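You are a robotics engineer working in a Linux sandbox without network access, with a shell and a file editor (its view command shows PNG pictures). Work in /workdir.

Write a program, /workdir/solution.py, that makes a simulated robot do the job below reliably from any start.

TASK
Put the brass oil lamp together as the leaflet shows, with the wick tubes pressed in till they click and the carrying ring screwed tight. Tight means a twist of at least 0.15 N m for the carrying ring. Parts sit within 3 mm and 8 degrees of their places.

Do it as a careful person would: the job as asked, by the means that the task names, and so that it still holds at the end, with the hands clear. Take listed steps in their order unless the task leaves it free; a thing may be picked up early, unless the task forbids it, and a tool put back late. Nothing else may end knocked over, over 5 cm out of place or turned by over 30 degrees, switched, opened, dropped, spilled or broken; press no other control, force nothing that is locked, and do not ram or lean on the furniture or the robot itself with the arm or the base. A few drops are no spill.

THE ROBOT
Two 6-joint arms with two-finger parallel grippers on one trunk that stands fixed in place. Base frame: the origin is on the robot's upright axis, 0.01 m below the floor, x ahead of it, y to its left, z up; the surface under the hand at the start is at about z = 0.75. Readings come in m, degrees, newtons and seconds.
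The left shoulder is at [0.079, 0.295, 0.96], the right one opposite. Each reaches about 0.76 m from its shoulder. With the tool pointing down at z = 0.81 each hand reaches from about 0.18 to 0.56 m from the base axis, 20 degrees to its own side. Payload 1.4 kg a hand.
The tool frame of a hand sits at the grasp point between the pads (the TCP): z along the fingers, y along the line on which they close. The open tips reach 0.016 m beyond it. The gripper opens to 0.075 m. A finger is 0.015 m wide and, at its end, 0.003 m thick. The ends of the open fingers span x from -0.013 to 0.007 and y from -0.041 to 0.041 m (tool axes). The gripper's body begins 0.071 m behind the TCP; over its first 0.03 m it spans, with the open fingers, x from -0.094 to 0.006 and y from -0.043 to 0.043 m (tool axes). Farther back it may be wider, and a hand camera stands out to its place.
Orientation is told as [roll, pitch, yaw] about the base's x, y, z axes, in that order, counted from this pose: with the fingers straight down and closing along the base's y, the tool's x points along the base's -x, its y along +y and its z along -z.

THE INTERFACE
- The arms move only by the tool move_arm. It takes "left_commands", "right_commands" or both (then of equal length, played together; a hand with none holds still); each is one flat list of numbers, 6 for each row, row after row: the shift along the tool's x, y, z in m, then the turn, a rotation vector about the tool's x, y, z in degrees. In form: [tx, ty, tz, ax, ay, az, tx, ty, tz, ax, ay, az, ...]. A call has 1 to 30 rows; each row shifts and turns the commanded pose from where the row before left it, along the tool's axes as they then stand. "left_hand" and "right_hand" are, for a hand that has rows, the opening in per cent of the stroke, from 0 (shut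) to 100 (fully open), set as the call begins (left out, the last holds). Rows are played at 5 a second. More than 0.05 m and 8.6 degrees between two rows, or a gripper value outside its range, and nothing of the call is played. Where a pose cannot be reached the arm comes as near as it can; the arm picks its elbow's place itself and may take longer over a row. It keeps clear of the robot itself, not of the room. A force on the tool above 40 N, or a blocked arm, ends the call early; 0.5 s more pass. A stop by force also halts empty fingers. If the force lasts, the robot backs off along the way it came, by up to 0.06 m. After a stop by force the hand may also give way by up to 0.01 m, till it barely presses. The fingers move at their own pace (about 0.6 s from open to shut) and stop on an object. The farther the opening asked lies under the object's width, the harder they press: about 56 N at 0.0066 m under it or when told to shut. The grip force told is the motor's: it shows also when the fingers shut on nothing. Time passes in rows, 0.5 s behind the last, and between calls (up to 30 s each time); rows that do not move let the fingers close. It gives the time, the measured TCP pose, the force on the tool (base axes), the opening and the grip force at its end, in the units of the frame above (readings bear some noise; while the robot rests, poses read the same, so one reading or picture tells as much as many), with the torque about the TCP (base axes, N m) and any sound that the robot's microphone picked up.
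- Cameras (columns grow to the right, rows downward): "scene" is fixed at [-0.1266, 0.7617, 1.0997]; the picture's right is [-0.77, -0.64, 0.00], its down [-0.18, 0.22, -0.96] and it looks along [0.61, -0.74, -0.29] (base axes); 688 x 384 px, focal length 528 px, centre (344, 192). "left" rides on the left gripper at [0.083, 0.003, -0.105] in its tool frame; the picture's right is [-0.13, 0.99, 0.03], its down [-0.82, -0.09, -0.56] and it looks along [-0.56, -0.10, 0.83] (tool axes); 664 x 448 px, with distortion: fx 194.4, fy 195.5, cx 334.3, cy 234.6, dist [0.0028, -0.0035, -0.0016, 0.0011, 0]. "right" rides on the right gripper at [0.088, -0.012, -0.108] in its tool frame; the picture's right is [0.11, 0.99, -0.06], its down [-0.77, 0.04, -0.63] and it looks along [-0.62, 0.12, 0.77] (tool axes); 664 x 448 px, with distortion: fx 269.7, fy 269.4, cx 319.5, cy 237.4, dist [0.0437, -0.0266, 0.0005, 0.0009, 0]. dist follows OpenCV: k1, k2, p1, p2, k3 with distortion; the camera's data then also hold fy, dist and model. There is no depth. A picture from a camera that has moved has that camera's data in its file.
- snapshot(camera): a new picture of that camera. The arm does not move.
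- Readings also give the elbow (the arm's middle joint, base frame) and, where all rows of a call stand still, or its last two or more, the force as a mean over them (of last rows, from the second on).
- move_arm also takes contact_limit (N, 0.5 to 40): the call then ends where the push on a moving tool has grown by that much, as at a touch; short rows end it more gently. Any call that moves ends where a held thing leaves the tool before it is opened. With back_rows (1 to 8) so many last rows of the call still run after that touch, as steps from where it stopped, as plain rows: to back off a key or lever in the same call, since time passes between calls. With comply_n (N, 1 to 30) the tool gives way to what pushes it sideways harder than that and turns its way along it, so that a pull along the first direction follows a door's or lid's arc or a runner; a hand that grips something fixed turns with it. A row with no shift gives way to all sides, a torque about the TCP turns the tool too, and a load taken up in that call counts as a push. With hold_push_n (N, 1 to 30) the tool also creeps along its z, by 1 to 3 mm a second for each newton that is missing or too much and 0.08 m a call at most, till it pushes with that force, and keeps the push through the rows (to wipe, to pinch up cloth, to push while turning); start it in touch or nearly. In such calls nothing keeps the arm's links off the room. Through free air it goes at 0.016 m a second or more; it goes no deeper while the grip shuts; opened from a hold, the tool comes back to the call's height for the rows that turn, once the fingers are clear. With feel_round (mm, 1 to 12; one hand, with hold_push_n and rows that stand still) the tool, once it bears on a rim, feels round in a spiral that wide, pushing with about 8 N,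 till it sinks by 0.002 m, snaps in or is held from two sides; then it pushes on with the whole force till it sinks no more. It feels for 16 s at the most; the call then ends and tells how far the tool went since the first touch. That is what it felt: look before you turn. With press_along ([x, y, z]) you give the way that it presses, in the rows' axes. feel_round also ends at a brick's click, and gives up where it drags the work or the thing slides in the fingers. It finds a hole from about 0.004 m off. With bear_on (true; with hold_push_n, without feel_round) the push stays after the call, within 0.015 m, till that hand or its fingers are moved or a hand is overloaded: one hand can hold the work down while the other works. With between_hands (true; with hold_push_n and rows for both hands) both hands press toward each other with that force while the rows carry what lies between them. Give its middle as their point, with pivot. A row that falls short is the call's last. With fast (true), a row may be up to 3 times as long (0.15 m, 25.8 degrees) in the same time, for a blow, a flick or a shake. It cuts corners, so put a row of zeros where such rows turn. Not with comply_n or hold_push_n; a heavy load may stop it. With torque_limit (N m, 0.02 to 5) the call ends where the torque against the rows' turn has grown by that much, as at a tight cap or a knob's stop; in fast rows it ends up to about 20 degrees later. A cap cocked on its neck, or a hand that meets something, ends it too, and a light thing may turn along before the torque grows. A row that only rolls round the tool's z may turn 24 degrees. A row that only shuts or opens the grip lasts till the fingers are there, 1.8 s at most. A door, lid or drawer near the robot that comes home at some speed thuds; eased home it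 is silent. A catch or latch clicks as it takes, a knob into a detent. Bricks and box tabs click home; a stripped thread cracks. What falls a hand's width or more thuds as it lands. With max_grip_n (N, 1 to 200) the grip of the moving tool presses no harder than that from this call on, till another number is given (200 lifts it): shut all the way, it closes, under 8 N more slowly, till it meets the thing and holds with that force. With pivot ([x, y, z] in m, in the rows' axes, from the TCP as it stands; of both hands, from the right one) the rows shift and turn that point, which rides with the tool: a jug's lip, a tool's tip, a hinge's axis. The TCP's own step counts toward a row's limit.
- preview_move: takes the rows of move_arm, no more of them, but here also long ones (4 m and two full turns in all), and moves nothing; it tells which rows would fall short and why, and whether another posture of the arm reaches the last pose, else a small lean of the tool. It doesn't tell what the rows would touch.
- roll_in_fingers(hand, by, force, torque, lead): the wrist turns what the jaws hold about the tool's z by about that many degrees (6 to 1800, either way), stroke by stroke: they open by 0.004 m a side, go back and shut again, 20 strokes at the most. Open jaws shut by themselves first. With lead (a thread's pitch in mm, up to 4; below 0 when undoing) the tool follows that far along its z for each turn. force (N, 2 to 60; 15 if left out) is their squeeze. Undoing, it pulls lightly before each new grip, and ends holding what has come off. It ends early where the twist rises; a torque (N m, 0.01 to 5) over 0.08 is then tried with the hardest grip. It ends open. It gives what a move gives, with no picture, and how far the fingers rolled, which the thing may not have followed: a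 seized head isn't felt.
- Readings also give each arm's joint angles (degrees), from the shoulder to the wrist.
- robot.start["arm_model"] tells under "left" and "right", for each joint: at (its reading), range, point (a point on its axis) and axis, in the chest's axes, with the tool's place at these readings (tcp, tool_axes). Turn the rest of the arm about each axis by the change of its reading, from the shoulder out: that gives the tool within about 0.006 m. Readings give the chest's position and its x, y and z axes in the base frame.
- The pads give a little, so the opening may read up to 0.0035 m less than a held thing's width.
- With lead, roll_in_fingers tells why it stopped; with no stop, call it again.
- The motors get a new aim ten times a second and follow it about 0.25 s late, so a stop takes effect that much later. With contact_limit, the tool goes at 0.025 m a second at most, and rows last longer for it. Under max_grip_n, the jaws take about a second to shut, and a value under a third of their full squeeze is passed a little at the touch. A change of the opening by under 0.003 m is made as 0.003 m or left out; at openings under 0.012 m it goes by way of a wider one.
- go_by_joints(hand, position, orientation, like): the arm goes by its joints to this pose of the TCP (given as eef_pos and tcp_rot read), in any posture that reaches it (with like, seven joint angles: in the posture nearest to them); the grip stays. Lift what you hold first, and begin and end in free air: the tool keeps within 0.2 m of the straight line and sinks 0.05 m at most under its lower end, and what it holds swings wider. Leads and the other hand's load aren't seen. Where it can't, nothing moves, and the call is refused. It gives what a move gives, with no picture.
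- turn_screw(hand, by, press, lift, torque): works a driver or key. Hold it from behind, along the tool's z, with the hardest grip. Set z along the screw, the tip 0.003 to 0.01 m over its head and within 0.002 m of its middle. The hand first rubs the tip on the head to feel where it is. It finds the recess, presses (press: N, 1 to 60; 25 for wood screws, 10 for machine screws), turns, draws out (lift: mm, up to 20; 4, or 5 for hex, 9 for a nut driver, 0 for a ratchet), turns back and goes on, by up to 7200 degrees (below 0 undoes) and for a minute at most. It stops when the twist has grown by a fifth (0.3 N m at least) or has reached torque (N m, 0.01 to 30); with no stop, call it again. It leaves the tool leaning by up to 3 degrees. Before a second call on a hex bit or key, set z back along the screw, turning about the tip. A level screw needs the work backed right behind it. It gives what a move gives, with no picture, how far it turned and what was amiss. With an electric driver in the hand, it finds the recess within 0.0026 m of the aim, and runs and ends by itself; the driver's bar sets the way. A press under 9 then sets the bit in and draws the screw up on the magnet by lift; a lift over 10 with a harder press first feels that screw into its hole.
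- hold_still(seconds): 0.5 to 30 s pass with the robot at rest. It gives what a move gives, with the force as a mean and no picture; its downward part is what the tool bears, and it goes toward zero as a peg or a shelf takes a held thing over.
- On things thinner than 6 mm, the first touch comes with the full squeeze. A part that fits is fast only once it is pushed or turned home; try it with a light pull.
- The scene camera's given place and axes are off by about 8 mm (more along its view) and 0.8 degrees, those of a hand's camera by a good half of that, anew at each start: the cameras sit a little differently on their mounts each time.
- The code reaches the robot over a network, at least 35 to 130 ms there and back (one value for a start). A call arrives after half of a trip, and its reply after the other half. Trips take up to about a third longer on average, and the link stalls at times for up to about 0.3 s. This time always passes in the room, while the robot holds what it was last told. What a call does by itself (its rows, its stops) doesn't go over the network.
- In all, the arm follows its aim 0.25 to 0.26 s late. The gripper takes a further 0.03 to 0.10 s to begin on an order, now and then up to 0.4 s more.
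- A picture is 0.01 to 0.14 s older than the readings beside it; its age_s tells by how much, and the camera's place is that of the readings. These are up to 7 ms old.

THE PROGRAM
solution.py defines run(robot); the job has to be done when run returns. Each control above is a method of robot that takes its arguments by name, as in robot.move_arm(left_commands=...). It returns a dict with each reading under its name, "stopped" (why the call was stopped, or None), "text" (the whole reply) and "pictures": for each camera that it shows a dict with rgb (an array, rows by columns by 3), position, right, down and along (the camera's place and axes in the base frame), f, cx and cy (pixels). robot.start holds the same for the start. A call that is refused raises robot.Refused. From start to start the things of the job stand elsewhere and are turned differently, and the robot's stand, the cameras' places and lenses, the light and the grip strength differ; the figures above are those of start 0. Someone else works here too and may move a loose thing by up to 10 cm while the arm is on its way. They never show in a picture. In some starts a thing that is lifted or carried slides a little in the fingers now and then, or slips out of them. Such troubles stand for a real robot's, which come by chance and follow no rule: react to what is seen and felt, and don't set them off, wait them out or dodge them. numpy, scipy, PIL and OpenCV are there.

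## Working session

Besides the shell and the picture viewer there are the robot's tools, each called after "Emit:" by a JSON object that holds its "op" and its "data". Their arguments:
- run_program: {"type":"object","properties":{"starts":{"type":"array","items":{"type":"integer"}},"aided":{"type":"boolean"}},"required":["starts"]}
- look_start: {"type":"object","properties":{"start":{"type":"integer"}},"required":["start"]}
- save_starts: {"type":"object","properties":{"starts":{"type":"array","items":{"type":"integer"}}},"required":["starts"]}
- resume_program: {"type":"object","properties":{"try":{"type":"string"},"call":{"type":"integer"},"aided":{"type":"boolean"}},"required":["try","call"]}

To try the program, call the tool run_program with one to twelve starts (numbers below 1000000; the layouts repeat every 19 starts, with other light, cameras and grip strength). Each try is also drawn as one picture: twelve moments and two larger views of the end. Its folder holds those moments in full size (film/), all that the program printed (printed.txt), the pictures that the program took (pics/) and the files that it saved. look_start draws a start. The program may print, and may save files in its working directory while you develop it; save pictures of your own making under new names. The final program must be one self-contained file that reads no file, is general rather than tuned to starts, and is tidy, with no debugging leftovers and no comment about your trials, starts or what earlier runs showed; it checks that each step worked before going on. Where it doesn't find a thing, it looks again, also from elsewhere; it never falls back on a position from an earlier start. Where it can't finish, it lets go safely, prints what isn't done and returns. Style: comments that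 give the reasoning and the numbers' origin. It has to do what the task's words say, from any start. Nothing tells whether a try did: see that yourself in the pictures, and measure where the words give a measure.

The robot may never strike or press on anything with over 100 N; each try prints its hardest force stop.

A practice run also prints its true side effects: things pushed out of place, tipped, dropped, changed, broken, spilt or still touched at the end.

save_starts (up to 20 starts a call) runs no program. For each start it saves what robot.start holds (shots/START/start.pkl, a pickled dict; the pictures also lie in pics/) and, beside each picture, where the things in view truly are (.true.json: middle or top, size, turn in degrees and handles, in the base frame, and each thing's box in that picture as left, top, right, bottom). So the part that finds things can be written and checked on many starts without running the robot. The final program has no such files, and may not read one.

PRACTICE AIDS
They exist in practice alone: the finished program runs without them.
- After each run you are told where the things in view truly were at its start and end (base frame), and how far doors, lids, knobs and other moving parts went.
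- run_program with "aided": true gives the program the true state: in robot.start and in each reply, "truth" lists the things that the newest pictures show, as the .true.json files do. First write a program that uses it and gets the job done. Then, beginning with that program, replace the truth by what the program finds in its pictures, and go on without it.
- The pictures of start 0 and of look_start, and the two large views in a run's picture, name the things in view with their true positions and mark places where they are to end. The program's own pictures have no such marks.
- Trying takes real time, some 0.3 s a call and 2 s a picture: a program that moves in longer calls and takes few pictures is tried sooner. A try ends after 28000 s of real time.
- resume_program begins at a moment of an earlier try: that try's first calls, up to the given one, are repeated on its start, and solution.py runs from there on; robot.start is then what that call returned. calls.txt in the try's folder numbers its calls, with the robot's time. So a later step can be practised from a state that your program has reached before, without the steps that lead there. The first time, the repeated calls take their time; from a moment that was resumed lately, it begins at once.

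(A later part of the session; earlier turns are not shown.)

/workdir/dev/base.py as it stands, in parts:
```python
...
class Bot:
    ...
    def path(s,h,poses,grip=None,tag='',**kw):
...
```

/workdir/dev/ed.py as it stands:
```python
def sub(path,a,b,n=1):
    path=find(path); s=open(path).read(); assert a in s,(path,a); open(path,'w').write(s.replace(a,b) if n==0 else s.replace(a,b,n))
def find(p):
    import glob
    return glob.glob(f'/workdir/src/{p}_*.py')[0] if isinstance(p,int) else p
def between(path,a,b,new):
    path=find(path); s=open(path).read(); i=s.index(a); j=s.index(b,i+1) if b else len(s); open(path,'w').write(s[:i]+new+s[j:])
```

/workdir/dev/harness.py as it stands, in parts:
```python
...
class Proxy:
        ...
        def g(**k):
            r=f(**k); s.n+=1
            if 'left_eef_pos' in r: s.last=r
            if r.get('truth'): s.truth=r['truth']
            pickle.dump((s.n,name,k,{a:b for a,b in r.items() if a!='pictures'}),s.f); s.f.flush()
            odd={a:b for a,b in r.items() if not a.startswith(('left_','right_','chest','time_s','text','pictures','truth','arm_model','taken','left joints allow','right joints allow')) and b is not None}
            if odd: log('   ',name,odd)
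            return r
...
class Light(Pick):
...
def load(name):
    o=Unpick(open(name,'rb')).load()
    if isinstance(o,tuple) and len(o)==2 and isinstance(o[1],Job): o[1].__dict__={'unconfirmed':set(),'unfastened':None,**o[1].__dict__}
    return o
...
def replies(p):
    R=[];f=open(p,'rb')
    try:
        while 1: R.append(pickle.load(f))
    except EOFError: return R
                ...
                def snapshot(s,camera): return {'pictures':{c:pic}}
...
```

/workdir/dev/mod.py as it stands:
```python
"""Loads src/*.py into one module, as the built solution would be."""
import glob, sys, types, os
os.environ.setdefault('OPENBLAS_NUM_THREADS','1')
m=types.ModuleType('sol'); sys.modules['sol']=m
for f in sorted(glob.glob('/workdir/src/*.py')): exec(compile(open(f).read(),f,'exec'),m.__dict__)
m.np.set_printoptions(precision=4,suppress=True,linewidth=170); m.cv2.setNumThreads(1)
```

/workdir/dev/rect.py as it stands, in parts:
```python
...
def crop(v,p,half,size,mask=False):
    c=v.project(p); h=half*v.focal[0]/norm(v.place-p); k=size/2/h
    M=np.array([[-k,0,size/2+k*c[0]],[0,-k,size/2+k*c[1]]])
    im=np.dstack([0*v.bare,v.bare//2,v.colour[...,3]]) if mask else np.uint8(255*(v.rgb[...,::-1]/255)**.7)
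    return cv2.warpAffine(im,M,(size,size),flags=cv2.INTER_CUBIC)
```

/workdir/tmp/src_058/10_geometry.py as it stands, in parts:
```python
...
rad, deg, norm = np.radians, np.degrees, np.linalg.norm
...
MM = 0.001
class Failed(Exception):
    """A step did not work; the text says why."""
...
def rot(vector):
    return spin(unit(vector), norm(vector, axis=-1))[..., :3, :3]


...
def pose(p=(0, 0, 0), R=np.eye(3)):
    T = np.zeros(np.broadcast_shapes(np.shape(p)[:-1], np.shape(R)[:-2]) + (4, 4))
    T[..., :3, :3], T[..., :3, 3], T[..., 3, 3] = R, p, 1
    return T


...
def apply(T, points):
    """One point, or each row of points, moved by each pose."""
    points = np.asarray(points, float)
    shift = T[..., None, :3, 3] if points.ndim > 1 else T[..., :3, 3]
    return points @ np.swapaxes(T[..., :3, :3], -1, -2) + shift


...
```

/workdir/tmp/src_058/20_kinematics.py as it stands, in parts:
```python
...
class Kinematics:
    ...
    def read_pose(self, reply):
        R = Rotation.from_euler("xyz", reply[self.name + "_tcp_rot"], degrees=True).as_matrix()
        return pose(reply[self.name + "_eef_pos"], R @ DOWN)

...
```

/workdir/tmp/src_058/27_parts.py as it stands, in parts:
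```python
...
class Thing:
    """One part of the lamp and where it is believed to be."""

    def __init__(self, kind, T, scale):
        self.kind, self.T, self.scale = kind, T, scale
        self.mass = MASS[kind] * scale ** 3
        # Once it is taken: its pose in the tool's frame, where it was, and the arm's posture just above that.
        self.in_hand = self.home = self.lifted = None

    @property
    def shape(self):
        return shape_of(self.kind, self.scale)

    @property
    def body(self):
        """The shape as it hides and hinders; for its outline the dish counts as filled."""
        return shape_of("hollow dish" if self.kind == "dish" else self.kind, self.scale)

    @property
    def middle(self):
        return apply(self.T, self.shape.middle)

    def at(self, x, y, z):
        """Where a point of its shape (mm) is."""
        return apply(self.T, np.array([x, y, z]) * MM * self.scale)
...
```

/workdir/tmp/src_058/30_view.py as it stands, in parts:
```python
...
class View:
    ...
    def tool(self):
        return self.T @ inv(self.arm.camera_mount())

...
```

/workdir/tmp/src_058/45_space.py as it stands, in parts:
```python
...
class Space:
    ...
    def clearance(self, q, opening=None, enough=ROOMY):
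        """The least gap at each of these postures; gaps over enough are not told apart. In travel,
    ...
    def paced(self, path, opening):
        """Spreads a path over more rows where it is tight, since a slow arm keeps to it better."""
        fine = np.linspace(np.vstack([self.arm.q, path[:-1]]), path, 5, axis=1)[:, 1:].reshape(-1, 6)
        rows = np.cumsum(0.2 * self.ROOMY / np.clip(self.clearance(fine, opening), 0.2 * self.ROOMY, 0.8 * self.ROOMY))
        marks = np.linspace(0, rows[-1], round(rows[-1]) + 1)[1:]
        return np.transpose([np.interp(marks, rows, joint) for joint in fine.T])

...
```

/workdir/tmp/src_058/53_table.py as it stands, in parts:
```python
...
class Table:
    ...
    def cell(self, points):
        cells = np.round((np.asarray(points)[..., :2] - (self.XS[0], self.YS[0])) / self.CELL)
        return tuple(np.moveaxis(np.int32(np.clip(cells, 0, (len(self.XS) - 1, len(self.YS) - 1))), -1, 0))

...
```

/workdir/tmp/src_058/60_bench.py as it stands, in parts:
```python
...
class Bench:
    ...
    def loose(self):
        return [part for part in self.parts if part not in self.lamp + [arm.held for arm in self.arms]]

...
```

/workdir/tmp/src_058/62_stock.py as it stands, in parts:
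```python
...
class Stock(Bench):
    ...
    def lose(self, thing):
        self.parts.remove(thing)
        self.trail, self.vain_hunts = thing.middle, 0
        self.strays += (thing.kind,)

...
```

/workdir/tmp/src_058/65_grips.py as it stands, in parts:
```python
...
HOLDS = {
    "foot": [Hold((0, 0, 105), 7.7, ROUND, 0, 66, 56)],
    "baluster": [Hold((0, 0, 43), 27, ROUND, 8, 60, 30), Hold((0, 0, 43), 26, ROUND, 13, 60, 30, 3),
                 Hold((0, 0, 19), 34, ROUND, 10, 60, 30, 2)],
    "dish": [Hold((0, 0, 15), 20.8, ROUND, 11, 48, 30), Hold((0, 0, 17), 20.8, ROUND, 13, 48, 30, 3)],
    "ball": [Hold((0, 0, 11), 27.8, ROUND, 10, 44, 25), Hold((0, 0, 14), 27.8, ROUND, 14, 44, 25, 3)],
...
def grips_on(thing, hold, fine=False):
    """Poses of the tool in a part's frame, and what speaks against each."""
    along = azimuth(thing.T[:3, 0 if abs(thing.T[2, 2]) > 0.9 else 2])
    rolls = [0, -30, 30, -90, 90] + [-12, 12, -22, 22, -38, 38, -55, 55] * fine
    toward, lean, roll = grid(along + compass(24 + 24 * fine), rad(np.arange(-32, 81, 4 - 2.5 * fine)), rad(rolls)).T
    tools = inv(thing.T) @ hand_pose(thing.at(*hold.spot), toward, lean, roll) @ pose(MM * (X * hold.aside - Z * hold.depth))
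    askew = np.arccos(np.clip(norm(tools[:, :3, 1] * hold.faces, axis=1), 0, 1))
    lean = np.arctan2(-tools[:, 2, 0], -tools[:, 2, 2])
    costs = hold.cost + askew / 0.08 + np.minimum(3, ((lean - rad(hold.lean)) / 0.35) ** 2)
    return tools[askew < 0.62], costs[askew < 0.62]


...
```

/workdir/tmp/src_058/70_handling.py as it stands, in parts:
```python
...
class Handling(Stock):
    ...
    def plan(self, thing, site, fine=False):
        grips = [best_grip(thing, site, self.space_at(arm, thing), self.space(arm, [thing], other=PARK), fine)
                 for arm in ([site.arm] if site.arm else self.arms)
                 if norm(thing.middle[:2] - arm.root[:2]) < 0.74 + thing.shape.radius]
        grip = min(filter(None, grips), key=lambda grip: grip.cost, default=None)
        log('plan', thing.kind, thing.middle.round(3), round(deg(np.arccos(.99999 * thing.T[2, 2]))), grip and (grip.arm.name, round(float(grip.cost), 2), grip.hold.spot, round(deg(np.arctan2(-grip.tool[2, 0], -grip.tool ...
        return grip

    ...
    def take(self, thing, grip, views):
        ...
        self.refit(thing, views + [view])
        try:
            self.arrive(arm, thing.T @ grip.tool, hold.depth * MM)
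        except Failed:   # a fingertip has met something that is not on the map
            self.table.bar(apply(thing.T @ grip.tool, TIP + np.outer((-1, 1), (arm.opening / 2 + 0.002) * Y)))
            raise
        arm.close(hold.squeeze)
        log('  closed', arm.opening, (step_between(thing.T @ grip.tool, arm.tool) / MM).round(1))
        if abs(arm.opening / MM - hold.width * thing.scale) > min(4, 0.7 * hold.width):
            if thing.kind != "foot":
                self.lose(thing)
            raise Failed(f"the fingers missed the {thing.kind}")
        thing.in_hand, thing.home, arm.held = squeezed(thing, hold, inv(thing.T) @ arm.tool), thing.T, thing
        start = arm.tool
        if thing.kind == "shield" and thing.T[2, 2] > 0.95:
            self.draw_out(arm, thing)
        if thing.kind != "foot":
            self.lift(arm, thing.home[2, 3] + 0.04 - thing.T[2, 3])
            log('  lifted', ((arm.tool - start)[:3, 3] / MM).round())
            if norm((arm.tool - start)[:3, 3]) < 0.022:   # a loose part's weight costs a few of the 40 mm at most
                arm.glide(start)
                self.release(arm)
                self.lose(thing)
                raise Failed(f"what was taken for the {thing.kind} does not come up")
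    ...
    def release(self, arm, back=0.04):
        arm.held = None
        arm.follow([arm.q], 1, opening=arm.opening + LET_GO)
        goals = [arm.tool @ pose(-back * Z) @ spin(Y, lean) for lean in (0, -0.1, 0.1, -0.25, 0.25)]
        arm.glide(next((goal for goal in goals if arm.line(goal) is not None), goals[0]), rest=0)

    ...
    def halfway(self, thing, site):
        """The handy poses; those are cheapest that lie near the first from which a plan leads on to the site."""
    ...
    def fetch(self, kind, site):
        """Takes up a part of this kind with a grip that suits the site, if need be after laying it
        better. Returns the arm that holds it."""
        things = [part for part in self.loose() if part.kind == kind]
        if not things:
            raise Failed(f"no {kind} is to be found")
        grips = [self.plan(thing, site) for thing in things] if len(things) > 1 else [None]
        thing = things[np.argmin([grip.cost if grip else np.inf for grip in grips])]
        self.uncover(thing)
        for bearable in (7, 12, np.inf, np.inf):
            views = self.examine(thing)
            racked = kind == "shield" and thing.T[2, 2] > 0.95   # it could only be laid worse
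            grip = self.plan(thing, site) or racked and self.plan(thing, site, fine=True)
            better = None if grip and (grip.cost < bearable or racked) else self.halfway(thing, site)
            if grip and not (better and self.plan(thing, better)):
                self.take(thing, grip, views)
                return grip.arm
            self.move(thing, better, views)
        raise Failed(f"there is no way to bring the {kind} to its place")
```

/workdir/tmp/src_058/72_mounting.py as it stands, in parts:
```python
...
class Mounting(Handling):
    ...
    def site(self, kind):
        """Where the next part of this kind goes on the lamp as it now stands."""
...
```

View /workdir/tmp/sheet.png

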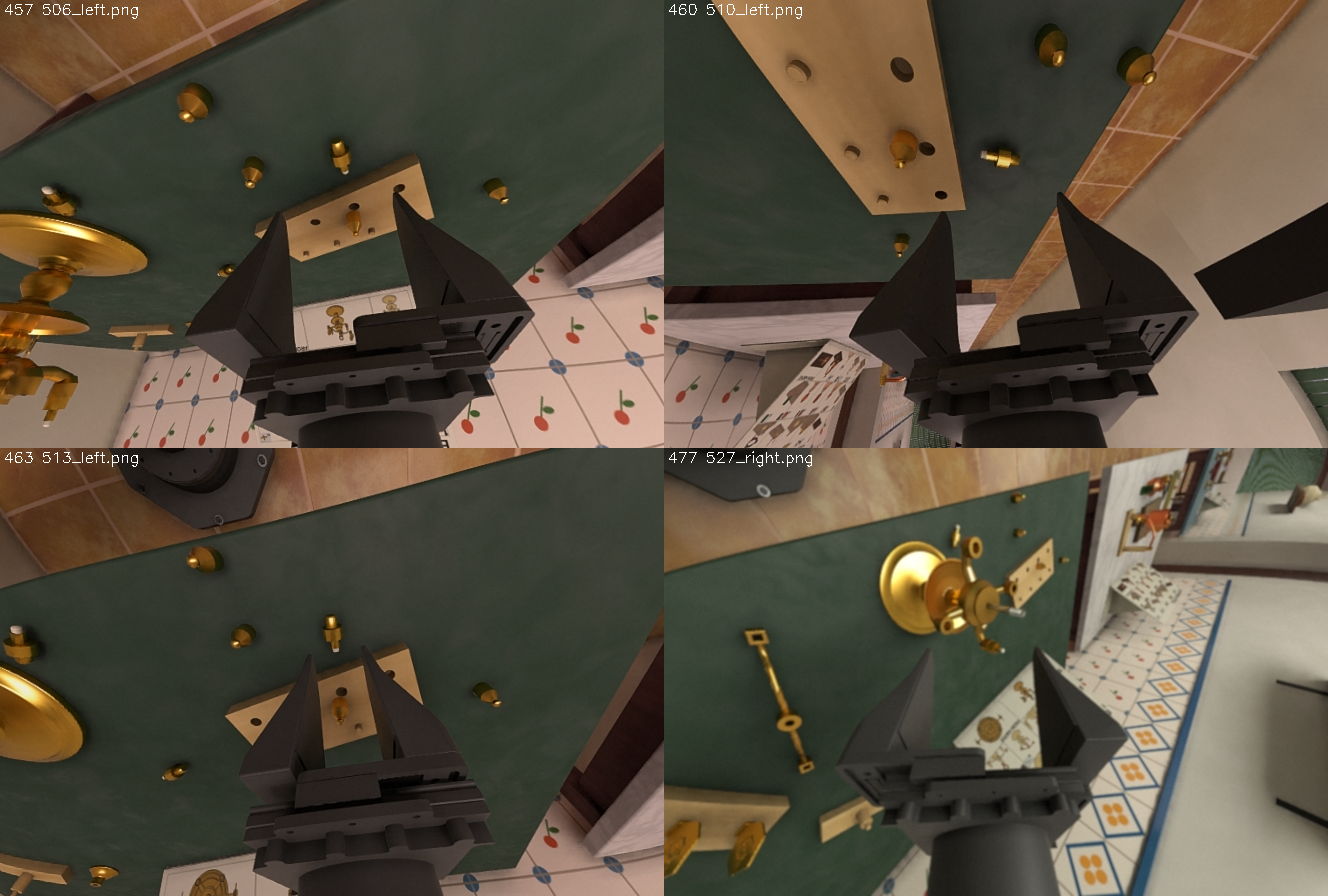

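```bash
cd /workdir && cat > solution.py <<'EOF'
import cv2
def run(robot):
    s=robot.start
    print({k:s[k] for k in ('right_opening','right_gripper_force','right_eef_pos','right_ft_force')})
    for k in range(4):
        r=robot.hold_still(seconds=0.5); print(r['right_opening'],r['right_gripper_force'],r['left_opening'])
    cv2.imwrite('grip.png',robot.snapshot(camera='right')['pictures']['right']['rgb'][...,::-1])
    r=robot.move_arm(right_commands=[0]*18,right_hand=0,max_grip_n=25); print('again',r['right_opening'],r['right_gripper_force'])
    for k in range(3):
        r=robot.move_arm(right_commands=[0]*18,right_hand=20); print('open',r['right_opening'],r['right_gripper_force'])
        for j in range(2):
            r=robot.move_arm(right_commands=[0]*18,right_hand=0,max_grip_n=25); print('shut',r['right_opening'],r['right_gripper_force'])
    r=robot.move_arm(right_commands=[0]*18,right_hand=20)
    r=robot.move_arm(right_commands=[0,0,-.01,0,0,0]*7)
    for f in (25,25,15,56):
        r=robot.move_arm(right_commands=[0]*18,right_hand=20); print('open',r['right_opening'],r['right_gripper_force'])
        for j in range(2):
            r=robot.move_arm(right_commands=[0]*18,right_hand=0,max_grip_n=f); print('empty',f,r['right_opening'],r['right_gripper_force'])
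EOF
for f in runs/0[45]*/log.txt; do awk '/refit shield/{s=1} /refit (foot|tube|cap|ring|arm|lid|font|ball|dish|baluster)/{s=0} s&&/closed/{printf "%s ", $4}' $f; echo -n "| "; done
```

```text
| 0.0019 0.0019 | | | 0.0016 0.0016 | 0.0019 0.0019 | 0.0018 0.0018 | 0.0018 0.0018 | 0.0018 0.0018 | 0.0018 0.0473 | | | 0.002 0.002 0.002 | 0.0021 0.0021 0.0174 0.0172 0.0169 0.0172 | | | | 0.0016 0.0016 0.0016 | 0.0018 0.0018 0.0018 | | | | | 0.0018 0.0022 | 0.0016 0.0016 0.0016 | | 0.0017 0.0017 0.0161 0.0161 0.0161 0.0161 0.0161 0.0161 0.0161 0.0161 0.0161 0.0161 0.0158 0.0161 0.0161 0.0456 0.0161 0.0161 0.0161 0.0161 | 0.0019 0.0019 | 0.0019 0.0019 | 0.0019 0.0019 | 0.0017 0.0017 0.0017 | 0.0018 0.0018 | | | | | | 0.0019 0.0019 0.0167 0.0167 | 0.0017 0.0017 | 0.0018 0.0027 | 0.0021 0.0021 | 0.0021 0.0021 0.0021 0.0021 | | | | | | | | 0.0018 0.0018 | 0.0016 0.0016 | 0.0018 0.0018 | 0.0019 0.0019 | 0.0017 0.0017 | 0.0018 0.0018 | 0.0019 0.0019 | 0.0018 0.0018 | 0.0018 0.0018 | 0.0018 0.0018 | 
```

Emit:
{"op": "resume_program", "data": {"try": "058_start113", "call": 1107}}

```text
start 113: the program ran to its end; ended at 1877 s after 29 calls; force stops 0; side effects: none; picture: runs/059_start113/film.png
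truly, at the start (base frame, m): lamp foot middle [0.462, 0.01, 0.85], turned -97.0 degrees; brass baluster middle [0.513, 0.124, 0.771], turned 0.0 degrees; drip dish middle [0.504, 0.226, 0.759], turned -69.0 degrees; ribbed ball middle [0.325, 0.041, 0.76], turned 178.0 degrees; four-spout oil font middle [0.375, -0.174, 0.768], turned 6.0 degrees; font lid middle [0.478, 0.315, 0.76], turned 48.0 degrees; snuffer cap middle [0.52, 0.213, 0.767], turned -86.0 degrees; snuffer cap middle [0.642, 0.128, 0.763], turned -67.0 degrees; snuffer cap middle [0.604, 0.256, 0.763], turned 41.0 degrees; snuffer cap middle [0.267, 0.156, 0.763], turned 58.0 degrees; shade arm middle [0.532, -0.157, 0.77], turned -94.0 degrees; brass shield middle [0.405, -0.368, 0.791], turned -46.0 degrees; brass shield middle [0.451, -0.333, 0.791], turned -144.0 degrees; wick tube middle [0.426, 0.263, 0.757], turned 81.0 degrees; wick tube middle [0.44, 0.115, 0.757], turned -48.0 degrees; wick tube middle [0.599, 0.201, 0.757], turned -101.0 degrees
truly, at the end (base frame, m): lamp foot middle [0.353, -0.149, 0.85], turned -104.0 degrees; brass baluster middle [0.353, -0.15, 0.798], turned -58.0 degrees; drip dish middle [0.353, -0.149, 0.83], turned -171.0 degrees; ribbed ball middle [0.353, -0.149, 0.85], turned -128.0 degrees; four-spout oil font middle [0.353, -0.149, 0.879], turned 26.0 degrees; font lid middle [0.353, -0.149, 0.908], turned -16.0 degrees; snuffer cap middle [0.333, -0.206, 0.915], turned -27.0 degrees; snuffer cap middle [0.297, -0.13, 0.915], turned -119.0 degrees; snuffer cap middle [0.373, -0.093, 0.915], turned 7.0 degrees; snuffer cap middle [0.409, -0.168, 0.915], turned -11.0 degrees; shade arm middle [0.353, -0.149, 0.915], turned -64.0 degrees; brass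 shield middle [0.393, -0.233, 0.932], turned -65.0 degrees; brass shield middle [0.45, -0.332, 0.791], turned -143.0 degrees; wick tube middle [0.373, -0.093, 0.899], turned 120.0 degrees; wick tube middle [0.41, -0.169, 0.899], turned 119.0 degrees; wick tube middle [0.333, -0.206, 0.899], turned 127.0 degrees
{'right_opening': 0.005, 'right_gripper_force': 22.4, 'right_eef_pos': [0.4466, -0.3315, 0.8017], 'right_ft_force': [-0.4, 0.6, 3.4]}
0.005 21.7 0.0747
0.005 22.3 0.0747
0.005 21.5 0.0747
0.005 22.2 0.0747
again 0.005 21.9
open 0.0149 0.2
shut 0.0034 26.1
shut 0.0034 25.7
open 0.0155 0.1
shut 0.004 25.6
shut 0.004 26.3
open 0.0152 0.0
shut 0.0043 26.2
shut 0.0043 26.2
open 0.0152 0.1
empty 25 0.0 0.0
empty 25 0.0 0.0
open 0.0149 0.2
empty 25 0.0 28.1
empty 25 0.0 28.0
open 0.0149 0.1
empty 15 0.0 0.0
empty 15 0.0 0.0
open 0.0149 0.1
empty 56 0.0 38.4
empty 56 0.0 38.5
```

```bash
cd /workdir && python - <<'EOF'
import cv2
i=cv2.imread('runs/059_start113/grip.png')[100:380,170:490]
cv2.imwrite('tmp/crop.png',cv2.resize(i,None,fx=3,fy=3,interpolation=cv2.INTER_CUBIC))
EOF
cp tmp/solution_058.py solution.py; sed -n 75,127p src/65_grips.py; sed -n 175,270p src/72_mounting.py
```

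```text
        gaps = space.clearance(q, opening, 0.008)
        tight = ((0.008 - gaps) / 0.018).sum(1) + np.where(gaps.min(1) < 0.5 * MM, np.inf, 0)
        total[some] = costs[some] + tight + chancy + strain(arm, q[:, :3]).max(1) + 0.5 * np.cos(q[:, 0, 4]) ** 2
    return total


def picking(space, thing, hold, tools, costs):
    tools = thing.T @ tools
    for tool in space.arm.tried:   # if a part is still where a grip was tried, another may do better
        costs = costs + 1.5 * (norm(tools - tool, axis=(1, 2)) < 0.5) * (norm((tools - tool)[:, :3, 3], axis=1) < 0.012)
    before, after = tools @ pose(-0.04 * Z), shifted(tools, 0.04 * Z)
    return comfort(space, tools, costs, opening_for(hold), before, after, 400 + len(tools) // 10)


def headroom(in_hand):
    """How far the rod can come through a held part before it nears the palm."""
    return PALM.first_hit(in_hand[:3, 3], apply(in_hand, [Z]), 0.007)[0]


def placing(space, site, width, in_hand):
    """The cost of bringing a held part to each goal of a site."""
    drop = max(0, site.rod - headroom(in_hand))
    tools = site.goals @ inv(in_hand)
    costs = site.costs + (drop / 0.02) ** 2 + np.zeros(len(tools))
    if site.rise:   # the hand's own camera should see the part go in, and its body not stand in the other's way
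        eyes, mouths = apply(tools, space.arm.mount[:3, 3]), apply(site.goals, Z * site.mouth)
        sight = mouths + Z * site.rise + np.linspace(0.15, 0.9, 15)[:, None, None] * (eyes - mouths)
        between = (tools[:, :3, 2] * heading(azimuth(mouths - space.arm.rig.other(space.arm).root))).sum(1)
        costs += 2.5 * (space.distance(sight, 0.01).min(0) < 0.006) + (np.maximum(0, between - 0.3) / 0.3) ** 2
    above, tools = shifted(tools, Z * (site.rise + 0.022)), shifted(tools, Z * drop)
    return comfort(space, tools, costs, width + LET_GO, above, tools @ pose(-0.04 * Z), 80)


def best_grip(thing, site, here, there, fine):
    """The cheapest grip for one arm, given its room at the part's place and at the site; or None."""
    best = Grip(None, None, None, None, np.inf)
    makeshift = site.rise == 0 or thing.kind == "ring" and not site.arm   # whether holds that cost 5 and more will do
    for hold in HOLDS[thing.kind]:
        if hold.cost < best.cost and (hold.cost < 5 or makeshift):
            tools, costs = grips_on(thing, hold, fine)
            if site.arm:   # at this lean the wrist stands over the ring, and can turn it
                costs[np.abs(tools[:, 2, 0] + np.sin(rad(hold.lean))) > 0.1] = np.inf
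            costs = picking(here, thing, hold, tools, costs)
            tried = set()
            for k in itertools.takewhile(lambda k: costs[k] < best.cost and len(tried) < 80, np.argsort(costs)):
                in_hand = squeezed(thing, hold, tools[k])
                way = tuple(np.round(in_hand[:3, [0, 2] if thing.kind in FOLD else 2].ravel() * 16))
                if way not in tried:
                    tried.add(way)
                    total = costs[k] + placing(there, site, hold.width * MM, in_hand)
                    if total.min() < best.cost:
                        best = Grip(here.arm, hold, tools[k], np.argmin(total), total.min())
    return best if best.arm else None
                self.measure(arm, 0.001, entry)
                depth = at(rise)[2, 3] - thing.T[2, 3]
                if not 0.0015 < depth < 0.004:
                    break
            if depth >= 0.004:
                break
            log('missed', (step_between(at(rise), thing.T) / MM).round(1), arm.force)
        else:
            raise Failed(f"the {thing.kind} does not go in")
        drops = max(drop, site.rod - headroom(thing.in_hand)) + np.arange(0, rise / 4, 0.004)
        drop = next((drop for drop in drops if arm.line(at(drop) @ inv(thing.in_hand)) is not None), drops[0])
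        for height in np.linspace(rise - 0.009, drop, 2 + int(rise / 0.04))[1:]:
            arm.glide(at(height) @ inv(thing.in_hand), 0.008)
            log('lowered', round(height, 4), (step_between(at(height), thing.T) / MM).round(1), arm.force, arm.opening)
            if thing.T[2, 3] > at(height)[2, 3] + 0.015:
                raise Failed(f"the {thing.kind} has jammed")
        arm.held = None
        self.seat(thing, at(0))

    def press(self, tube):
        """Presses a tube home from above, the fingertips on its collar to both sides of the stem."""
        tips = np.array([0.0038, 0, 0.0165])   # where leaning tips bear; a push off the middle wedges the tube
        toward, lean = grid(compass(24), rad(np.arange(0, 31, 5))).T
        tools = hand_pose(tube.at(0, 0, COLLAR_TOP), toward, lean) @ pose(-tips)
        costs = []
        for arm in self.arms:
            # The soft wrist should bear as little of the push as can be.
            levers = arm.jacobian(np.nan_to_num(arm.inverse(tools)), tips)[:, 2, 3:]
            costs.append(comfort(self.space(arm, [tube], other=PARK), tools, (norm(levers, axis=1) / 0.03) ** 2,
                                 0.02, shifted(tools, 0.03 * Z), tools @ pose(-0.03 * Z), 40))
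        k, n = np.unravel_index(np.argmin(costs), np.shape(costs))
        arm, tool = self.arms[k], tools[n]
        log('press', arm.name, np.min(costs), deg(lean[n]), deg(arm.joints_for(tool)).round())
        self.park(self.rig.other(arm))
        self.reach(arm, shifted(tool, 0.03 * Z), 0.02)
        self.arrive(arm, shifted(tool, 0.0055 * Z), tips[2])   # till it clicks, it stands 2 mm proud
        arm.close(10, 0.0075)
        log('  opening', arm.opening)
        if arm.opening > 0.012:
            raise Failed("the fingers have closed on the tube's collar")
        arm.glide(shifted(tool, -0.002 * Z), 0.003)
        log('  bearing', (step_between(tool, arm.tool) / MM).round(1), arm.force)
        for force in (14, 22, 30, 38):
            arm.push(tips, -force * Z)
            log('  pushed', force, (step_between(tool, arm.tool) / MM).round(1), arm.force, arm.opening)
            if self.rig.heard & CLICKS:
                self.unfastened = None
                return self.release(arm, 0.03)
        raise Failed("the tube does not click")

    def screw(self, ring):
        """Turns the ring down by half turns, with a new grip for each. The seat is soft (0.006 N m
        a degree), so once the twist rises, small steps bring it to just what is wanted."""
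        arm, hold, seat = self.main, HOLDS["ring"][0], self.lamp[0].at(0, 0, sum(STACK.values()))
        line = azimuth(seat - arm.root)

        def hand(turn, height):
            place = seat + (height + hold.spot[2] * MM * self.scale) * Z
            return hand_pose(place, line + turn, rad(hold.lean)) @ pose(MM * (X * hold.aside - Z * hold.depth))

        def swivel(tool, angle, **options):
            turns = np.linspace(0, angle, int(abs(angle) / rad(8)) + 2)[1:]
            return arm.follow(arm.joints_for(turned(tool, np.outer(turns, Z), seat)), 2, **options)

        self.park(self.rig.other(arm))
        height, idle, twists, step = ring.T[2, 3] - seat[2], [], [], np.pi
        if arm.opening > 0.012:
            tool = hand(wrap(azimuth(ring.T[:3, 0]) - line, np.pi), height)
            self.reach(arm, tool @ pose(-0.04 * Z), opening_for(hold))
            self.arrive(arm, tool, 0)
            arm.close(hold.squeeze)
        for _ in range(150):
            turn = wrap(azimuth(-arm.tool[:3, 0]) - line)
            ring.T = pose(seat + height * Z) @ spin(Z, line + turn)
            if len(twists) > 1 and min(twists[-2:]) > TIGHT:
                self.unfastened = None
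                return self.release(arm)
            if turn < -rad(86):
                height = max(0, height - PITCH / 2)
                arm.follow([arm.q], 1, opening=0.05)
                swivel(hand(turn, height), rad(178))
                arm.close(hold.squeeze)
                log('  regrip', arm.opening, (step_between(hand(turn + np.pi, height), arm.tool) / MM).round(1))
                if abs(arm.opening / MM - hold.width) > 3:
                    raise Failed("the fingers missed the ring")
                continue
            # Aiming 2 mm too low presses it on lightly, so that the thread takes.
            tool = hand(turn, height - 0.002) if idle else shifted(arm.tool, -0.002 * Z)
            if swivel(tool, -min(step, turn + np.pi / 2), torque_limit=0.2 if step == np.pi else 3 * TIGHT):
                step = rad(6)
            elif step == np.pi:
                idle.append(arm.twist)
            else:
                twists.append(arm.twist - np.median(idle or [0]))
            log('  stroke', round(deg(turn)), round(height / MM, 1), arm.twist, arm.force)
        raise Failed("the ring does not get tight")
```

View /workdir/tmp/crop.png

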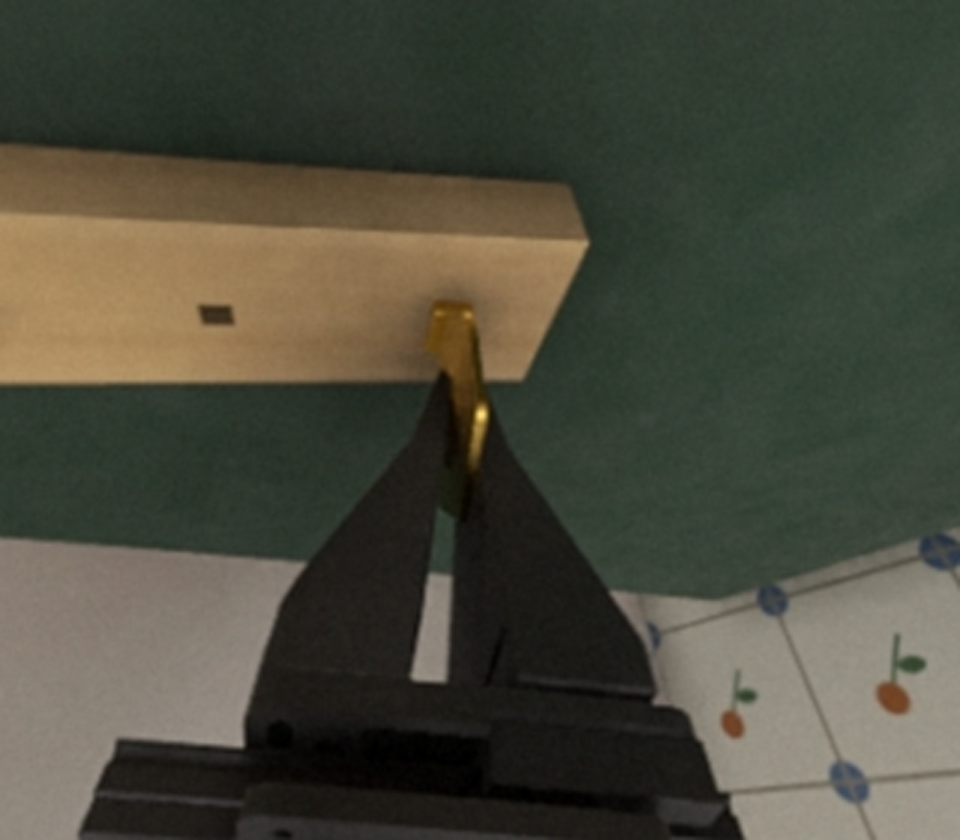

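```bash
cd /workdir && cat dev/upto.py; cat dev/full.py; cat dev/harness.py | head -90; python - <<'EOF'
import json,numpy as np,glob
from scipy.spatial.transform import Rotation
for f in ['runs/058_start113/pics/000_right.json','runs/058_start113/pics/1123_right.json','runs/058_start113/pics/1131_right.json','runs/058_start113/pics/1164_right.json']+glob.glob('runs/059_start113/pics/11[6-9]*.json'):
    d=json.load(open(f)); print(f,d['position'],d['right'],d['down'],d['along'])
EOF
```

```text
import sys; sys.path.insert(0,'/workdir/dev')
from rect import *
@guarded
def run(robot):
    j=job(robot,'CK'); adv=Job.advance
    Job.advance=lambda s: len(s.lamp)<UPTO and adv(s)
    j.withdraw(); j.assemble(); j.withdraw()
import sys; sys.path.insert(0,'/workdir/dev')
from rect import *
@guarded
def run(robot):
    gate(); sol.run(begin(robot)); log('END',J[0].left())
import mod; from sol import *; import sys, sol, pickle, time, traceback, os
import resource,ctypes
trim=ctypes.CDLL(None).malloc_trim
class Proxy:
    def __init__(s,robot,n=0): s._r=robot; s.n=n; s.start=robot.start; s.Refused=robot.Refused; s.last=robot.start; s.truth=robot.start.get('truth'); s.f=open('replies.pkl','ab')
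    def __getattr__(s,name):
        f=getattr(s._r,name)
        def g(**k):
            r=f(**k); s.n+=1
            if 'left_eef_pos' in r: s.last=r
            if r.get('truth'): s.truth=r['truth']
            pickle.dump((s.n,name,k,{a:b for a,b in r.items() if a!='pictures'}),s.f); s.f.flush()
            odd={a:b for a,b in r.items() if not a.startswith(('left_','right_','chest','time_s','text','pictures','truth','arm_model','taken','left joints allow','right joints allow')) and b is not None}
            if odd: log('   ',name,odd)
            return r
        return g
P=[None]
def log(*a):
    p=P[0]
    with open('log.txt','a') as f: print('%d %.0fs'%(p.n,p.last['time_s']) if p else '',*a,file=f)
sol.log=log
def begin(robot):
    P[0]=Proxy(robot); return P[0]
class Pick(pickle.Pickler):
    def persistent_id(s,o): return 'robot' if isinstance(o,Proxy) else None
class Unpick(pickle.Unpickler):
    def persistent_load(s,i): return P[0]
def dump(o,name):
    with open(name,'wb') as f: Pick(f).dump(o)
def _view(d):
    v=View.__new__(View); v.__dict__.update(d); return v
def _set(v,d): v.__dict__.update(d)
class Light(Pick):
    def reducer_override(s,o):
        if isinstance(o,Landmarks): return type(None),()
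        if isinstance(o,View): return _view,({k:x for k,x in o.__dict__.items() if k not in('colour','bare','descriptors','bearings','blur')},)
        return NotImplemented
def light(o,name):
    with open('d_%04d_%s.pkl'%(P[0].n if P[0] else 0,name),'wb') as f: Light(f).dump(o)
sol.dump=light
def lload(name):
    o=load(name); views=o[0] if isinstance(o,tuple) else o
    for v in views:
        if v.arm.table_colour is not None: v.classify()
    return o
def load(name):
    o=Unpick(open(name,'rb')).load()
    if isinstance(o,tuple) and len(o)==2 and isinstance(o[1],Job): o[1].__dict__={'unconfirmed':set(),'unfastened':None,**o[1].__dict__}
    return o
sol.checkpoint=checkpoint
def resume(robot,path):
    begin(robot); n,o=load('/workdir/runs/'+path); P[0].n=n; return o
def replies(p):
    R=[];f=open(p,'rb')
    try:
        while 1: R.append(pickle.load(f))
    except EOFError: return R
import glob
def cal(s):
    return load(sorted(glob.glob(f'/workdir/runs/*_start{s}/ck_cal.pkl'))[-1])[1]
STARTS=(0,2,3,5,10,11,14,15,16,17,18)
def stock(s):
    return load(sorted(glob.glob(f'/workdir/runs/*_start{s}/ck_stock.pkl'))[-1])[1]
def job(robot,path):
    j=resume(robot,path); j.__class__=Job; j.rig.robot=P[0]; J[0]=j; return j
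J=[None]
def guarded(f):
    def run(robot):
        try: f(robot)
        except Exception as e:
            log('CRASH',repr(e),[f'{os.path.basename(x.filename)}:{x.lineno}' for x in traceback.extract_tb(e.__traceback__)])
            if J[0]: checkpoint(J[0],'crash')
    return run
import fcntl
G=[]
def gate(n=4):
    """at most n programs in the memory-hungry stage; leaves at checkpoint 'stock'"""
    import select
    while not G:
        for k in range(n):
            f=open(f'/workdir/tmp/gate{k}','w')
            try: fcntl.flock(f,fcntl.LOCK_EX|fcntl.LOCK_NB); G.append(f); break
            except OSError: f.close()
        else: select.select([],[],[],2)
import json
def reviews(run,j,a,b):
    """the views of a run's snapshots a..b, rebuilt with job j's calibration"""
    out=[]; files=iter(sorted(glob.glob(f'/workdir/runs/{run}/pics/*.png'),key=lambda f:int(os.path.basename(f).split('_')[0]))[3:])
    for n,name,k,r in replies(f'/workdir/runs/{run}/replies.pkl'):
runs/058_start113/pics/000_right.json [0.2351, -0.1145, 1.0759] [-0.1471, 0.9892, -0.0014] [0.8314, 0.1243, 0.5415] [0.5358, 0.0785, -0.8406]
runs/058_start113/pics/1123_right.json [0.3181, -0.4708, 0.9068] [-0.7963, 0.6025, -0.0547] [0.3018, 0.4739, 0.8272] [0.5244, 0.6422, -0.5592]
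runs/058_start113/pics/1131_right.json [0.3292, -0.4604, 0.8905] [-0.7924, 0.6066, -0.0643] [0.2939, 0.4721, 0.8311] [0.5346, 0.6396, -0.5524]
runs/058_start113/pics/1164_right.json [0.3377, -0.2502, 0.9062] [0.6699, 0.7368, 0.0919] [0.3844, -0.4502, 0.8059] [0.6351, -0.5046, -0.5848]
runs/059_start113/pics/1178_right.json [0.354, -0.2607, 0.8693] [0.6564, 0.7489, 0.0911] [0.3785, -0.4313, 0.8189] [0.6526, -0.5031, -0.5666]
```

```bash
cd /workdir && cat > dev/t_carry.py <<'EOF'
from harness import *
import warnings
for d in sorted(glob.glob('/workdir/runs/057_start*')):
    j=load(d+'/ck_stock.pkl')[1]; R=replies(d+'/replies.pkl'); out=[]; prev=None
    for n,name,k,r in R:
        if name=='move_arm' and prev:
            for arm in j.arms:
                rows=np.reshape(k.get(arm.name+'_commands',[]),(-1,6))
                if len(rows)>5 and prev[arm.name+'_gripper_force']>8 and prev[arm.name+'_opening']>0.0012 and arm.name+'_hand' not in k:
                    T=arm.read_pose(prev); P_=[]
                    for row in rows: T=T@pose(row[:3],rot(rad(row[3:]))); P_.append(apply(T,0.01*Z))
                    P_=np.array(P_)
                    if norm(np.ptp(P_[:,:2],axis=0))>0.06:
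                        m=j.table.margin[j.table.cell(P_)]
                        out.append((round(m[0]*100),round(m.min()*100),round(m[-1]*100),round(norm(np.diff(P_,axis=0),axis=1).max()*5,2),'SLIP' if r['stopped'] else ''))
        if 'left_eef_pos' in r: prev=r
    print(d[-8:],' '.join(f"{a}/{b}/{c}@{v}{s}" for a,b,c,v,s in out))
EOF
cd dev && python t_carry.py
```

```text
start100 6/6/14@0.21 17/13/13@0.19 8/8/12@0.21 16/12/12@0.23 20/17/17@0.11 7/6/13@0.15 12/10/11@0.16 8/8/12@0.18 8/5/6@0.18 18/14/19@0.21 16/14/14@0.21 10/10/13@0.21 11/7/7@0.22 16/13/13@0.21 24/13/13@0.18 8/8/13@0.13 20/16/20@0.17 14/6/8@0.13
start101 17/9/9@0.21 22/18/18@0.14 9/9/16@0.19 20/14/14@0.2 5/5/14@0.19 11/11/14@0.23 6/6/20@0.21 20/8/16@0.21 22/14/14@0.2 4/4/5@0.1 7/7/9@0.19 12/12/20@0.19 19/15/15@0.22 4/4/14@0.22 6/6/8@0.21 13/13/14@0.21 20/14/14@0.2 12/12/14@0.21 18/16/20@0.14 23/6/8@0.21
start102 13/13/21@0.14 23/17/17@0.18 8/8/15@0.19 9/9/14@0.19 18/14/14@0.21 27/14/14@0.22 9/9/15@0.12 15/15/19@0.12 7/4/15@0.09 7/0/6@0.22 8/8/22@0.22 23/15/15@0.19 17/10/10@0.18 11/11/20@0.17 20/8/8@0.18 5/5/21@0.21 18/15/15@0.19 10/10/13@0.22 6/6/9@0.21 21/13/13@0.23 17/15/15@0.18 9/6/28@0.2 28/15/15@0.21 20/17/21@0.11 14/4/8@0.22
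start103 18/18/20@0.12 23/14/14@0.23 9/9/12@0.22 17/12/12@0.22 9/9/11@0.21 21/12/12@0.19 12/6/17@0.22 18/13/13@0.09 15/15/22@0.14 23/10/11@0.21 10/10/11@0.18 12/10/18@0.14 17/6/6@0.2 8/8/18@0.2 16/13/13@0.21 8/8/11@0.2 20/19/27@0.12 26/6/6@0.17 16/12/12@0.23 26/12/12@0.21 10/10/12@0.19 18/16/17@0.19 13/4/7@0.22
start104 12/9/9@0.23 17/16/17@0.19 6/6/14@0.21 12/12/14@0.21 19/14/14@0.23 14/12/15@0.19 9/9/19@0.18 20/10/13@0.2 22/13/13@0.18 13/10/10@0.18 10/10/21@0.16 21/8/8@0.19 21/17/20@0.21 17/13/13@0.22 8/8/15@0.19 16/8/8@0.14 7/6/13@0.22 31/14/14@0.21 11/11/14@0.12 22/21/21@0.2 16/6/8@0.13
start105 12/0/22@0.21 22/6/6@0.08 22/19/19@0.2 7/7/14@0.24 7/6/19@0.18 15/14/14@0.19 10/10/14@0.2 15/15/15@0.17 8/8/20@0.18 21/14/14@0.15 5/5/24@0.17 23/14/15@0.15 12/8/8@0.19 9/8/8@0.19 21/18/21@0.19 6/6/16@0.22 19/14/14@0.18 8/7/9@0.21 28/15/15@0.19 24/8/15@0.22 10/10/15@0.11 23/19/21@0.13 17/4/8@0.18
start106 14/10/10@0.23 23/18/18@0.17 18/12/12@0.18 15/11/11@0.19 18/10/11@0.2 12/10/10@0.22 17/9/9@0.17 12/11/11@0.22 9/9/14@0.2 6/6/11@0.21 22/7/7@0.17 10/3/3@0.22 16/15/15@0.18 17/11/11@0.19 10/6/6@0.21 11/11/15@0.1 15/4/4@0.22 26/10/10@0.21 20/9/9@0.21 10/9/9@0.21 18/10/13@0.2 14/4/7@0.21
start110 10/10/13@0.13 8/8/24@0.21 17/17/17@0.19 15/13/13@0.21 10/10/14@0.22 27/13/13@0.19 13/13/14@0.21 19/3/19@0.17 7/5/13@0.18 18/7/7@0.21 19/12/12@0.15 13/12/14@0.21 6/6/19@0.21 16/14/14@0.21 7/7/14@0.24 16/7/7@0.22 8/8/15@0.22 12/11/14@0.19 14/13/13@0.18 21/17/21@0.19 16/6/8@0.2
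_start98 17/4/4@0.18 10/10/19@0.22 6/6/8@0.17 15/9/9@0.21 12/12/21@0.19 12/11/14@0.2 12/12/14@0.2 14/12/12@0.19 17/12/12@0.21 14/14/18@0.22 8/8/14@0.14 10/9/12@0.16 9/6/6@0.21 20/18/18@0.21 15/12/13@0.2 19/12/12@0.21 6/6/6@0.17 6/6/12@0.2 20/12/12@0.21 17/12/12@0.2 26/17/18@0.16 21/1/6@0.18
_start99 8/8/26@0.19 18/16/16@0.18 18/13/13@0.16SLIP 6/6/21@0.14 21/9/13@0.13 14/14/21@0.09 18/14/14@0.18 13/13/13@0.22 7/6/12@0.16 15/13/13@0.16 4/3/18@0.24 13/2/12@0.21 4/4/13@0.15 13/12/14@0.19 13/10/10@0.16 11/11/19@0.16 19/7/7@0.19 18/14/18@0.21 17/12/12@0.22 6/6/14@0.2 5/5/7@0.21 25/13/13@0.2 9/9/23@0.11 22/9/12@0.2 13/13/13@0.16 20/20/20@0.2 16/5/7@0.22
```

```bash
cd /workdir/dev && PYTHONPATH=. python - <<'EOF'
from ed import *
sub(27,'''    @property
    def lowest(self):
''','''    @property
    def racked(self):
        """Whether it is a shield that stands; only the rack or the shade arm can keep one so."""
        return self.kind == "shield" and self.T[2, 2] > 0.95

    @property
    def lowest(self):
''')
sub(65,'''    costs = hold.cost + askew / 0.08 + np.minimum(3, ((lean - rad(hold.lean)) / 0.35) ** 2)
''','''    costs = hold.cost + askew / 0.08 + np.minimum(3, ((lean - rad(hold.lean)) / 0.35) ** 2)
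    costs += thing.racked * (tools[:, 2, 1] / 0.06) ** 2   # the fingers can turn a shield with its rack, but not tilt it
''')
sub(70,'''        if abs(arm.opening / MM - hold.width * thing.scale) > min(4, 0.7 * hold.width):
            if thing.kind != "foot":
                self.lose(thing)
            raise Failed(f"the fingers missed the {thing.kind}")
''','''        spare = 7 if thing.racked else min(4, 0.7 * hold.width)   # the rack may keep a shield askew between the pads
        if not -min(4, 0.7 * hold.width) < arm.opening / MM - hold.width * thing.scale < spare:
            if thing.kind != "foot":
                self.lose(thing)
            self.release(arm)   # whatever they have got instead must not be carried off
            raise Failed(f"the fingers missed the {thing.kind}")
''')
sub(70,'''        if thing.kind == "shield" and thing.T[2, 2] > 0.95:
            self.draw_out''','''        if thing.racked:
            self.draw_out''')
sub(70,'''            racked = kind == "shield" and thing.T[2, 2] > 0.95   # it could only be laid worse
            grip = self.plan(thing, site) or racked and self.plan(thing, site, fine=True)
            better = None if grip and (grip.cost < bearable or racked) else self.halfway(thing, site)
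''','''            grip = self.plan(thing, site, fine=thing.racked)   # a shield could only be laid worse than it stands
            better = None if grip and (grip.cost < bearable or thing.racked) else self.halfway(thing, site)
''')
sub(45,'''        """Spreads a path over more rows where it is tight, since a slow arm keeps to it better."""
        fine = np.linspace(np.vstack([self.arm.q, path[:-1]]), path, 5, axis=1)[:, 1:].reshape(-1, 6)
        rows = np.cumsum(0.2 * self.ROOMY / np.clip(self.clearance(fine, opening), 0.2 * self.ROOMY, 0.8 * self.ROOMY))
''','''        """Spreads a path over more rows where it is tight, since a slow arm keeps to it better. A part
        is carried at half speed all the way: one that falls keeps its speed, and could roll off the table."""
        fine = np.linspace(np.vstack([self.arm.q, path[:-1]]), path, 5, axis=1)[:, 1:].reshape(-1, 6)
        rows = np.cumsum(0.2 / np.clip(self.clearance(fine, opening) / self.ROOMY, 0.2, 0.4 if self.arm.held else 0.8))
''')
EOF
cat > t_rack.py <<'EOF'
from harness import *
sol.log=lambda *a:None
for d in sorted(glob.glob('/workdir/runs/057_start*')):
    for ck in ('16','17'):
        j=load(f'{d}/ck_{ck}.pkl')[1]; site=j.site('shield')
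        for t in [p for p in j.loose() if p.kind=='shield']:
            s=''
            for fine in (False,True):
                t0=time.time(); g=j.plan(t,site,fine)
                s+=' | %s %.1fs'%(g and '%s h%d cost %.2f tilt %.1f yaw %.1f lean %.0f'%(g.arm.name[0],HOLDS['shield'].index(g.hold),g.cost,deg(np.arcsin(g.tool[2,1])),deg(np.arcsin(g.tool[0 if g.hold.width<3 else 1,1])),deg(np.arctan2(-g.tool[2,0],-g.tool[2,2]))),time.time()-t0)
            print(d[-8:],ck,t.racked,s,flush=True)
EOF
timeout 560 python t_rack.py
```

```text
start100 16 True  | r h0 cost 0.11 tilt 0.1 yaw -0.0 lean 24 1.1s | r h0 cost 0.11 tilt 0.1 yaw -0.0 lean 23 4.4s
start100 16 True  | r h0 cost 0.09 tilt -0.0 yaw -0.0 lean 24 0.8s | r h0 cost 0.09 tilt -0.0 yaw -0.0 lean 23 3.3s
start100 17 True  | r h0 cost 0.11 tilt 0.1 yaw -0.0 lean 24 0.8s | r h0 cost 0.11 tilt 0.1 yaw -0.0 lean 23 3.8s
start101 16 True  | r h0 cost 0.13 tilt -0.4 yaw 0.0 lean 24 0.8s | r h0 cost 0.13 tilt -0.4 yaw 0.0 lean 25 2.4s
start101 16 True  | r h0 cost 0.12 tilt -0.2 yaw -0.0 lean 24 0.7s | r h0 cost 0.12 tilt -0.2 yaw -0.0 lean 23 2.7s
start101 17 True  | r h0 cost 0.12 tilt -0.4 yaw 0.0 lean 24 0.6s | r h0 cost 0.12 tilt -0.4 yaw 0.0 lean 25 2.3s
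start102 16 True  | r h0 cost 0.29 tilt -0.1 yaw -0.0 lean 16 0.8s | r h0 cost 0.29 tilt -0.1 yaw -0.0 lean 16 2.5s
start102 16 True  | r h0 cost 0.24 tilt 0.5 yaw -0.0 lean 24 0.7s | r h0 cost 0.24 tilt 0.5 yaw -0.0 lean 23 2.3s
start102 17 True  | r h0 cost 0.29 tilt -0.1 yaw -0.0 lean 16 0.7s | r h0 cost 0.29 tilt -0.1 yaw -0.0 lean 16 2.7s
start103 16 True  | r h0 cost 0.12 tilt -0.2 yaw -0.0 lean 24 0.8s | r h0 cost 0.11 tilt -0.2 yaw -0.0 lean 24 2.0s
start103 16 True  | r h0 cost 0.21 tilt -0.6 yaw 0.0 lean 24 0.8s | r h0 cost 0.21 tilt -0.6 yaw 0.0 lean 24 2.9s
start103 17 True  | r h0 cost 0.21 tilt -0.6 yaw 0.0 lean 24 0.7s | r h0 cost 0.21 tilt -0.6 yaw 0.0 lean 24 3.0s
start104 16 True  | r h0 cost 0.19 tilt 0.4 yaw 0.0 lean 24 0.8s | r h0 cost 0.19 tilt 0.4 yaw 0.0 lean 23 2.4s
start104 16 True  | r h0 cost 0.14 tilt -0.3 yaw -0.0 lean 24 0.6s | r h0 cost 0.14 tilt -0.3 yaw -0.0 lean 24 2.2s
start104 17 True  | r h0 cost 0.19 tilt 0.4 yaw 0.0 lean 24 0.6s | r h0 cost 0.19 tilt 0.4 yaw 0.0 lean 23 2.2s
start105 16 True  | r h0 cost 0.19 tilt 0.4 yaw -0.0 lean 24 0.7s | r h0 cost 0.19 tilt 0.4 yaw -0.0 lean 23 2.0s
start105 16 True  | r h0 cost 0.25 tilt 0.6 yaw -0.0 lean 24 0.6s | r h0 cost 0.25 tilt 0.6 yaw -0.0 lean 23 2.0s
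start105 17 True  | r h0 cost 0.24 tilt 0.6 yaw -0.0 lean 24 0.6s | r h0 cost 0.24 tilt 0.6 yaw -0.0 lean 23 2.1s
start106 16 True  | r h0 cost 0.11 tilt -0.1 yaw 0.0 lean 24 0.8s | r h0 cost 0.11 tilt -0.1 yaw 0.0 lean 24 2.2s
start106 16 True  | r h0 cost 0.17 tilt -0.4 yaw -0.0 lean 24 0.7s | r h0 cost 0.17 tilt -0.4 yaw -0.0 lean 23 2.6s
start106 17 True  | r h0 cost 0.18 tilt -0.4 yaw -0.0 lean 24 0.8s | r h0 cost 0.18 tilt -0.4 yaw -0.0 lean 23 2.8s
start110 16 True  | r h0 cost 0.15 tilt -0.2 yaw 0.0 lean 24 0.6s | r h0 cost 0.15 tilt -0.2 yaw 0.0 lean 24 1.7s
start110 16 True  | r h0 cost 0.04 tilt 0.1 yaw -0.0 lean 24 0.5s | r h0 cost 0.03 tilt 0.1 yaw -0.0 lean 25 1.9s
start110 17 True  | r h0 cost 0.14 tilt -0.2 yaw 0.0 lean 24 0.5s | r h0 cost 0.14 tilt -0.2 yaw 0.0 lean 24 1.7s
_start98 16 True  | r h0 cost 0.16 tilt 0.3 yaw -0.0 lean 24 0.7s | r h0 cost 0.16 tilt 0.3 yaw -0.0 lean 24 2.2s
_start98 16 True  | r h0 cost 0.10 tilt -0.1 yaw -0.0 lean 24 0.6s | r h0 cost 0.10 tilt -0.1 yaw -0.0 lean 24 2.1s
_start98 17 True  | r h0 cost 0.15 tilt 0.3 yaw -0.0 lean 24 0.6s | r h0 cost 0.15 tilt 0.3 yaw -0.0 lean 24 2.2s
_start99 16 True  | r h0 cost 0.20 tilt -0.5 yaw 0.0 lean 24 0.7s | r h0 cost 0.20 tilt -0.5 yaw 0.0 lean 24 1.9s
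_start99 16 True  | r h0 cost 0.17 tilt -0.3 yaw -0.0 lean 24 0.5s | r h0 cost 0.17 tilt -0.3 yaw -0.0 lean 24 1.8s
_start99 17 True  | r h0 cost 0.19 tilt -0.5 yaw 0.0 lean 24 0.6s | r h0 cost 0.19 tilt -0.5 yaw 0.0 lean 24 2.0s
```

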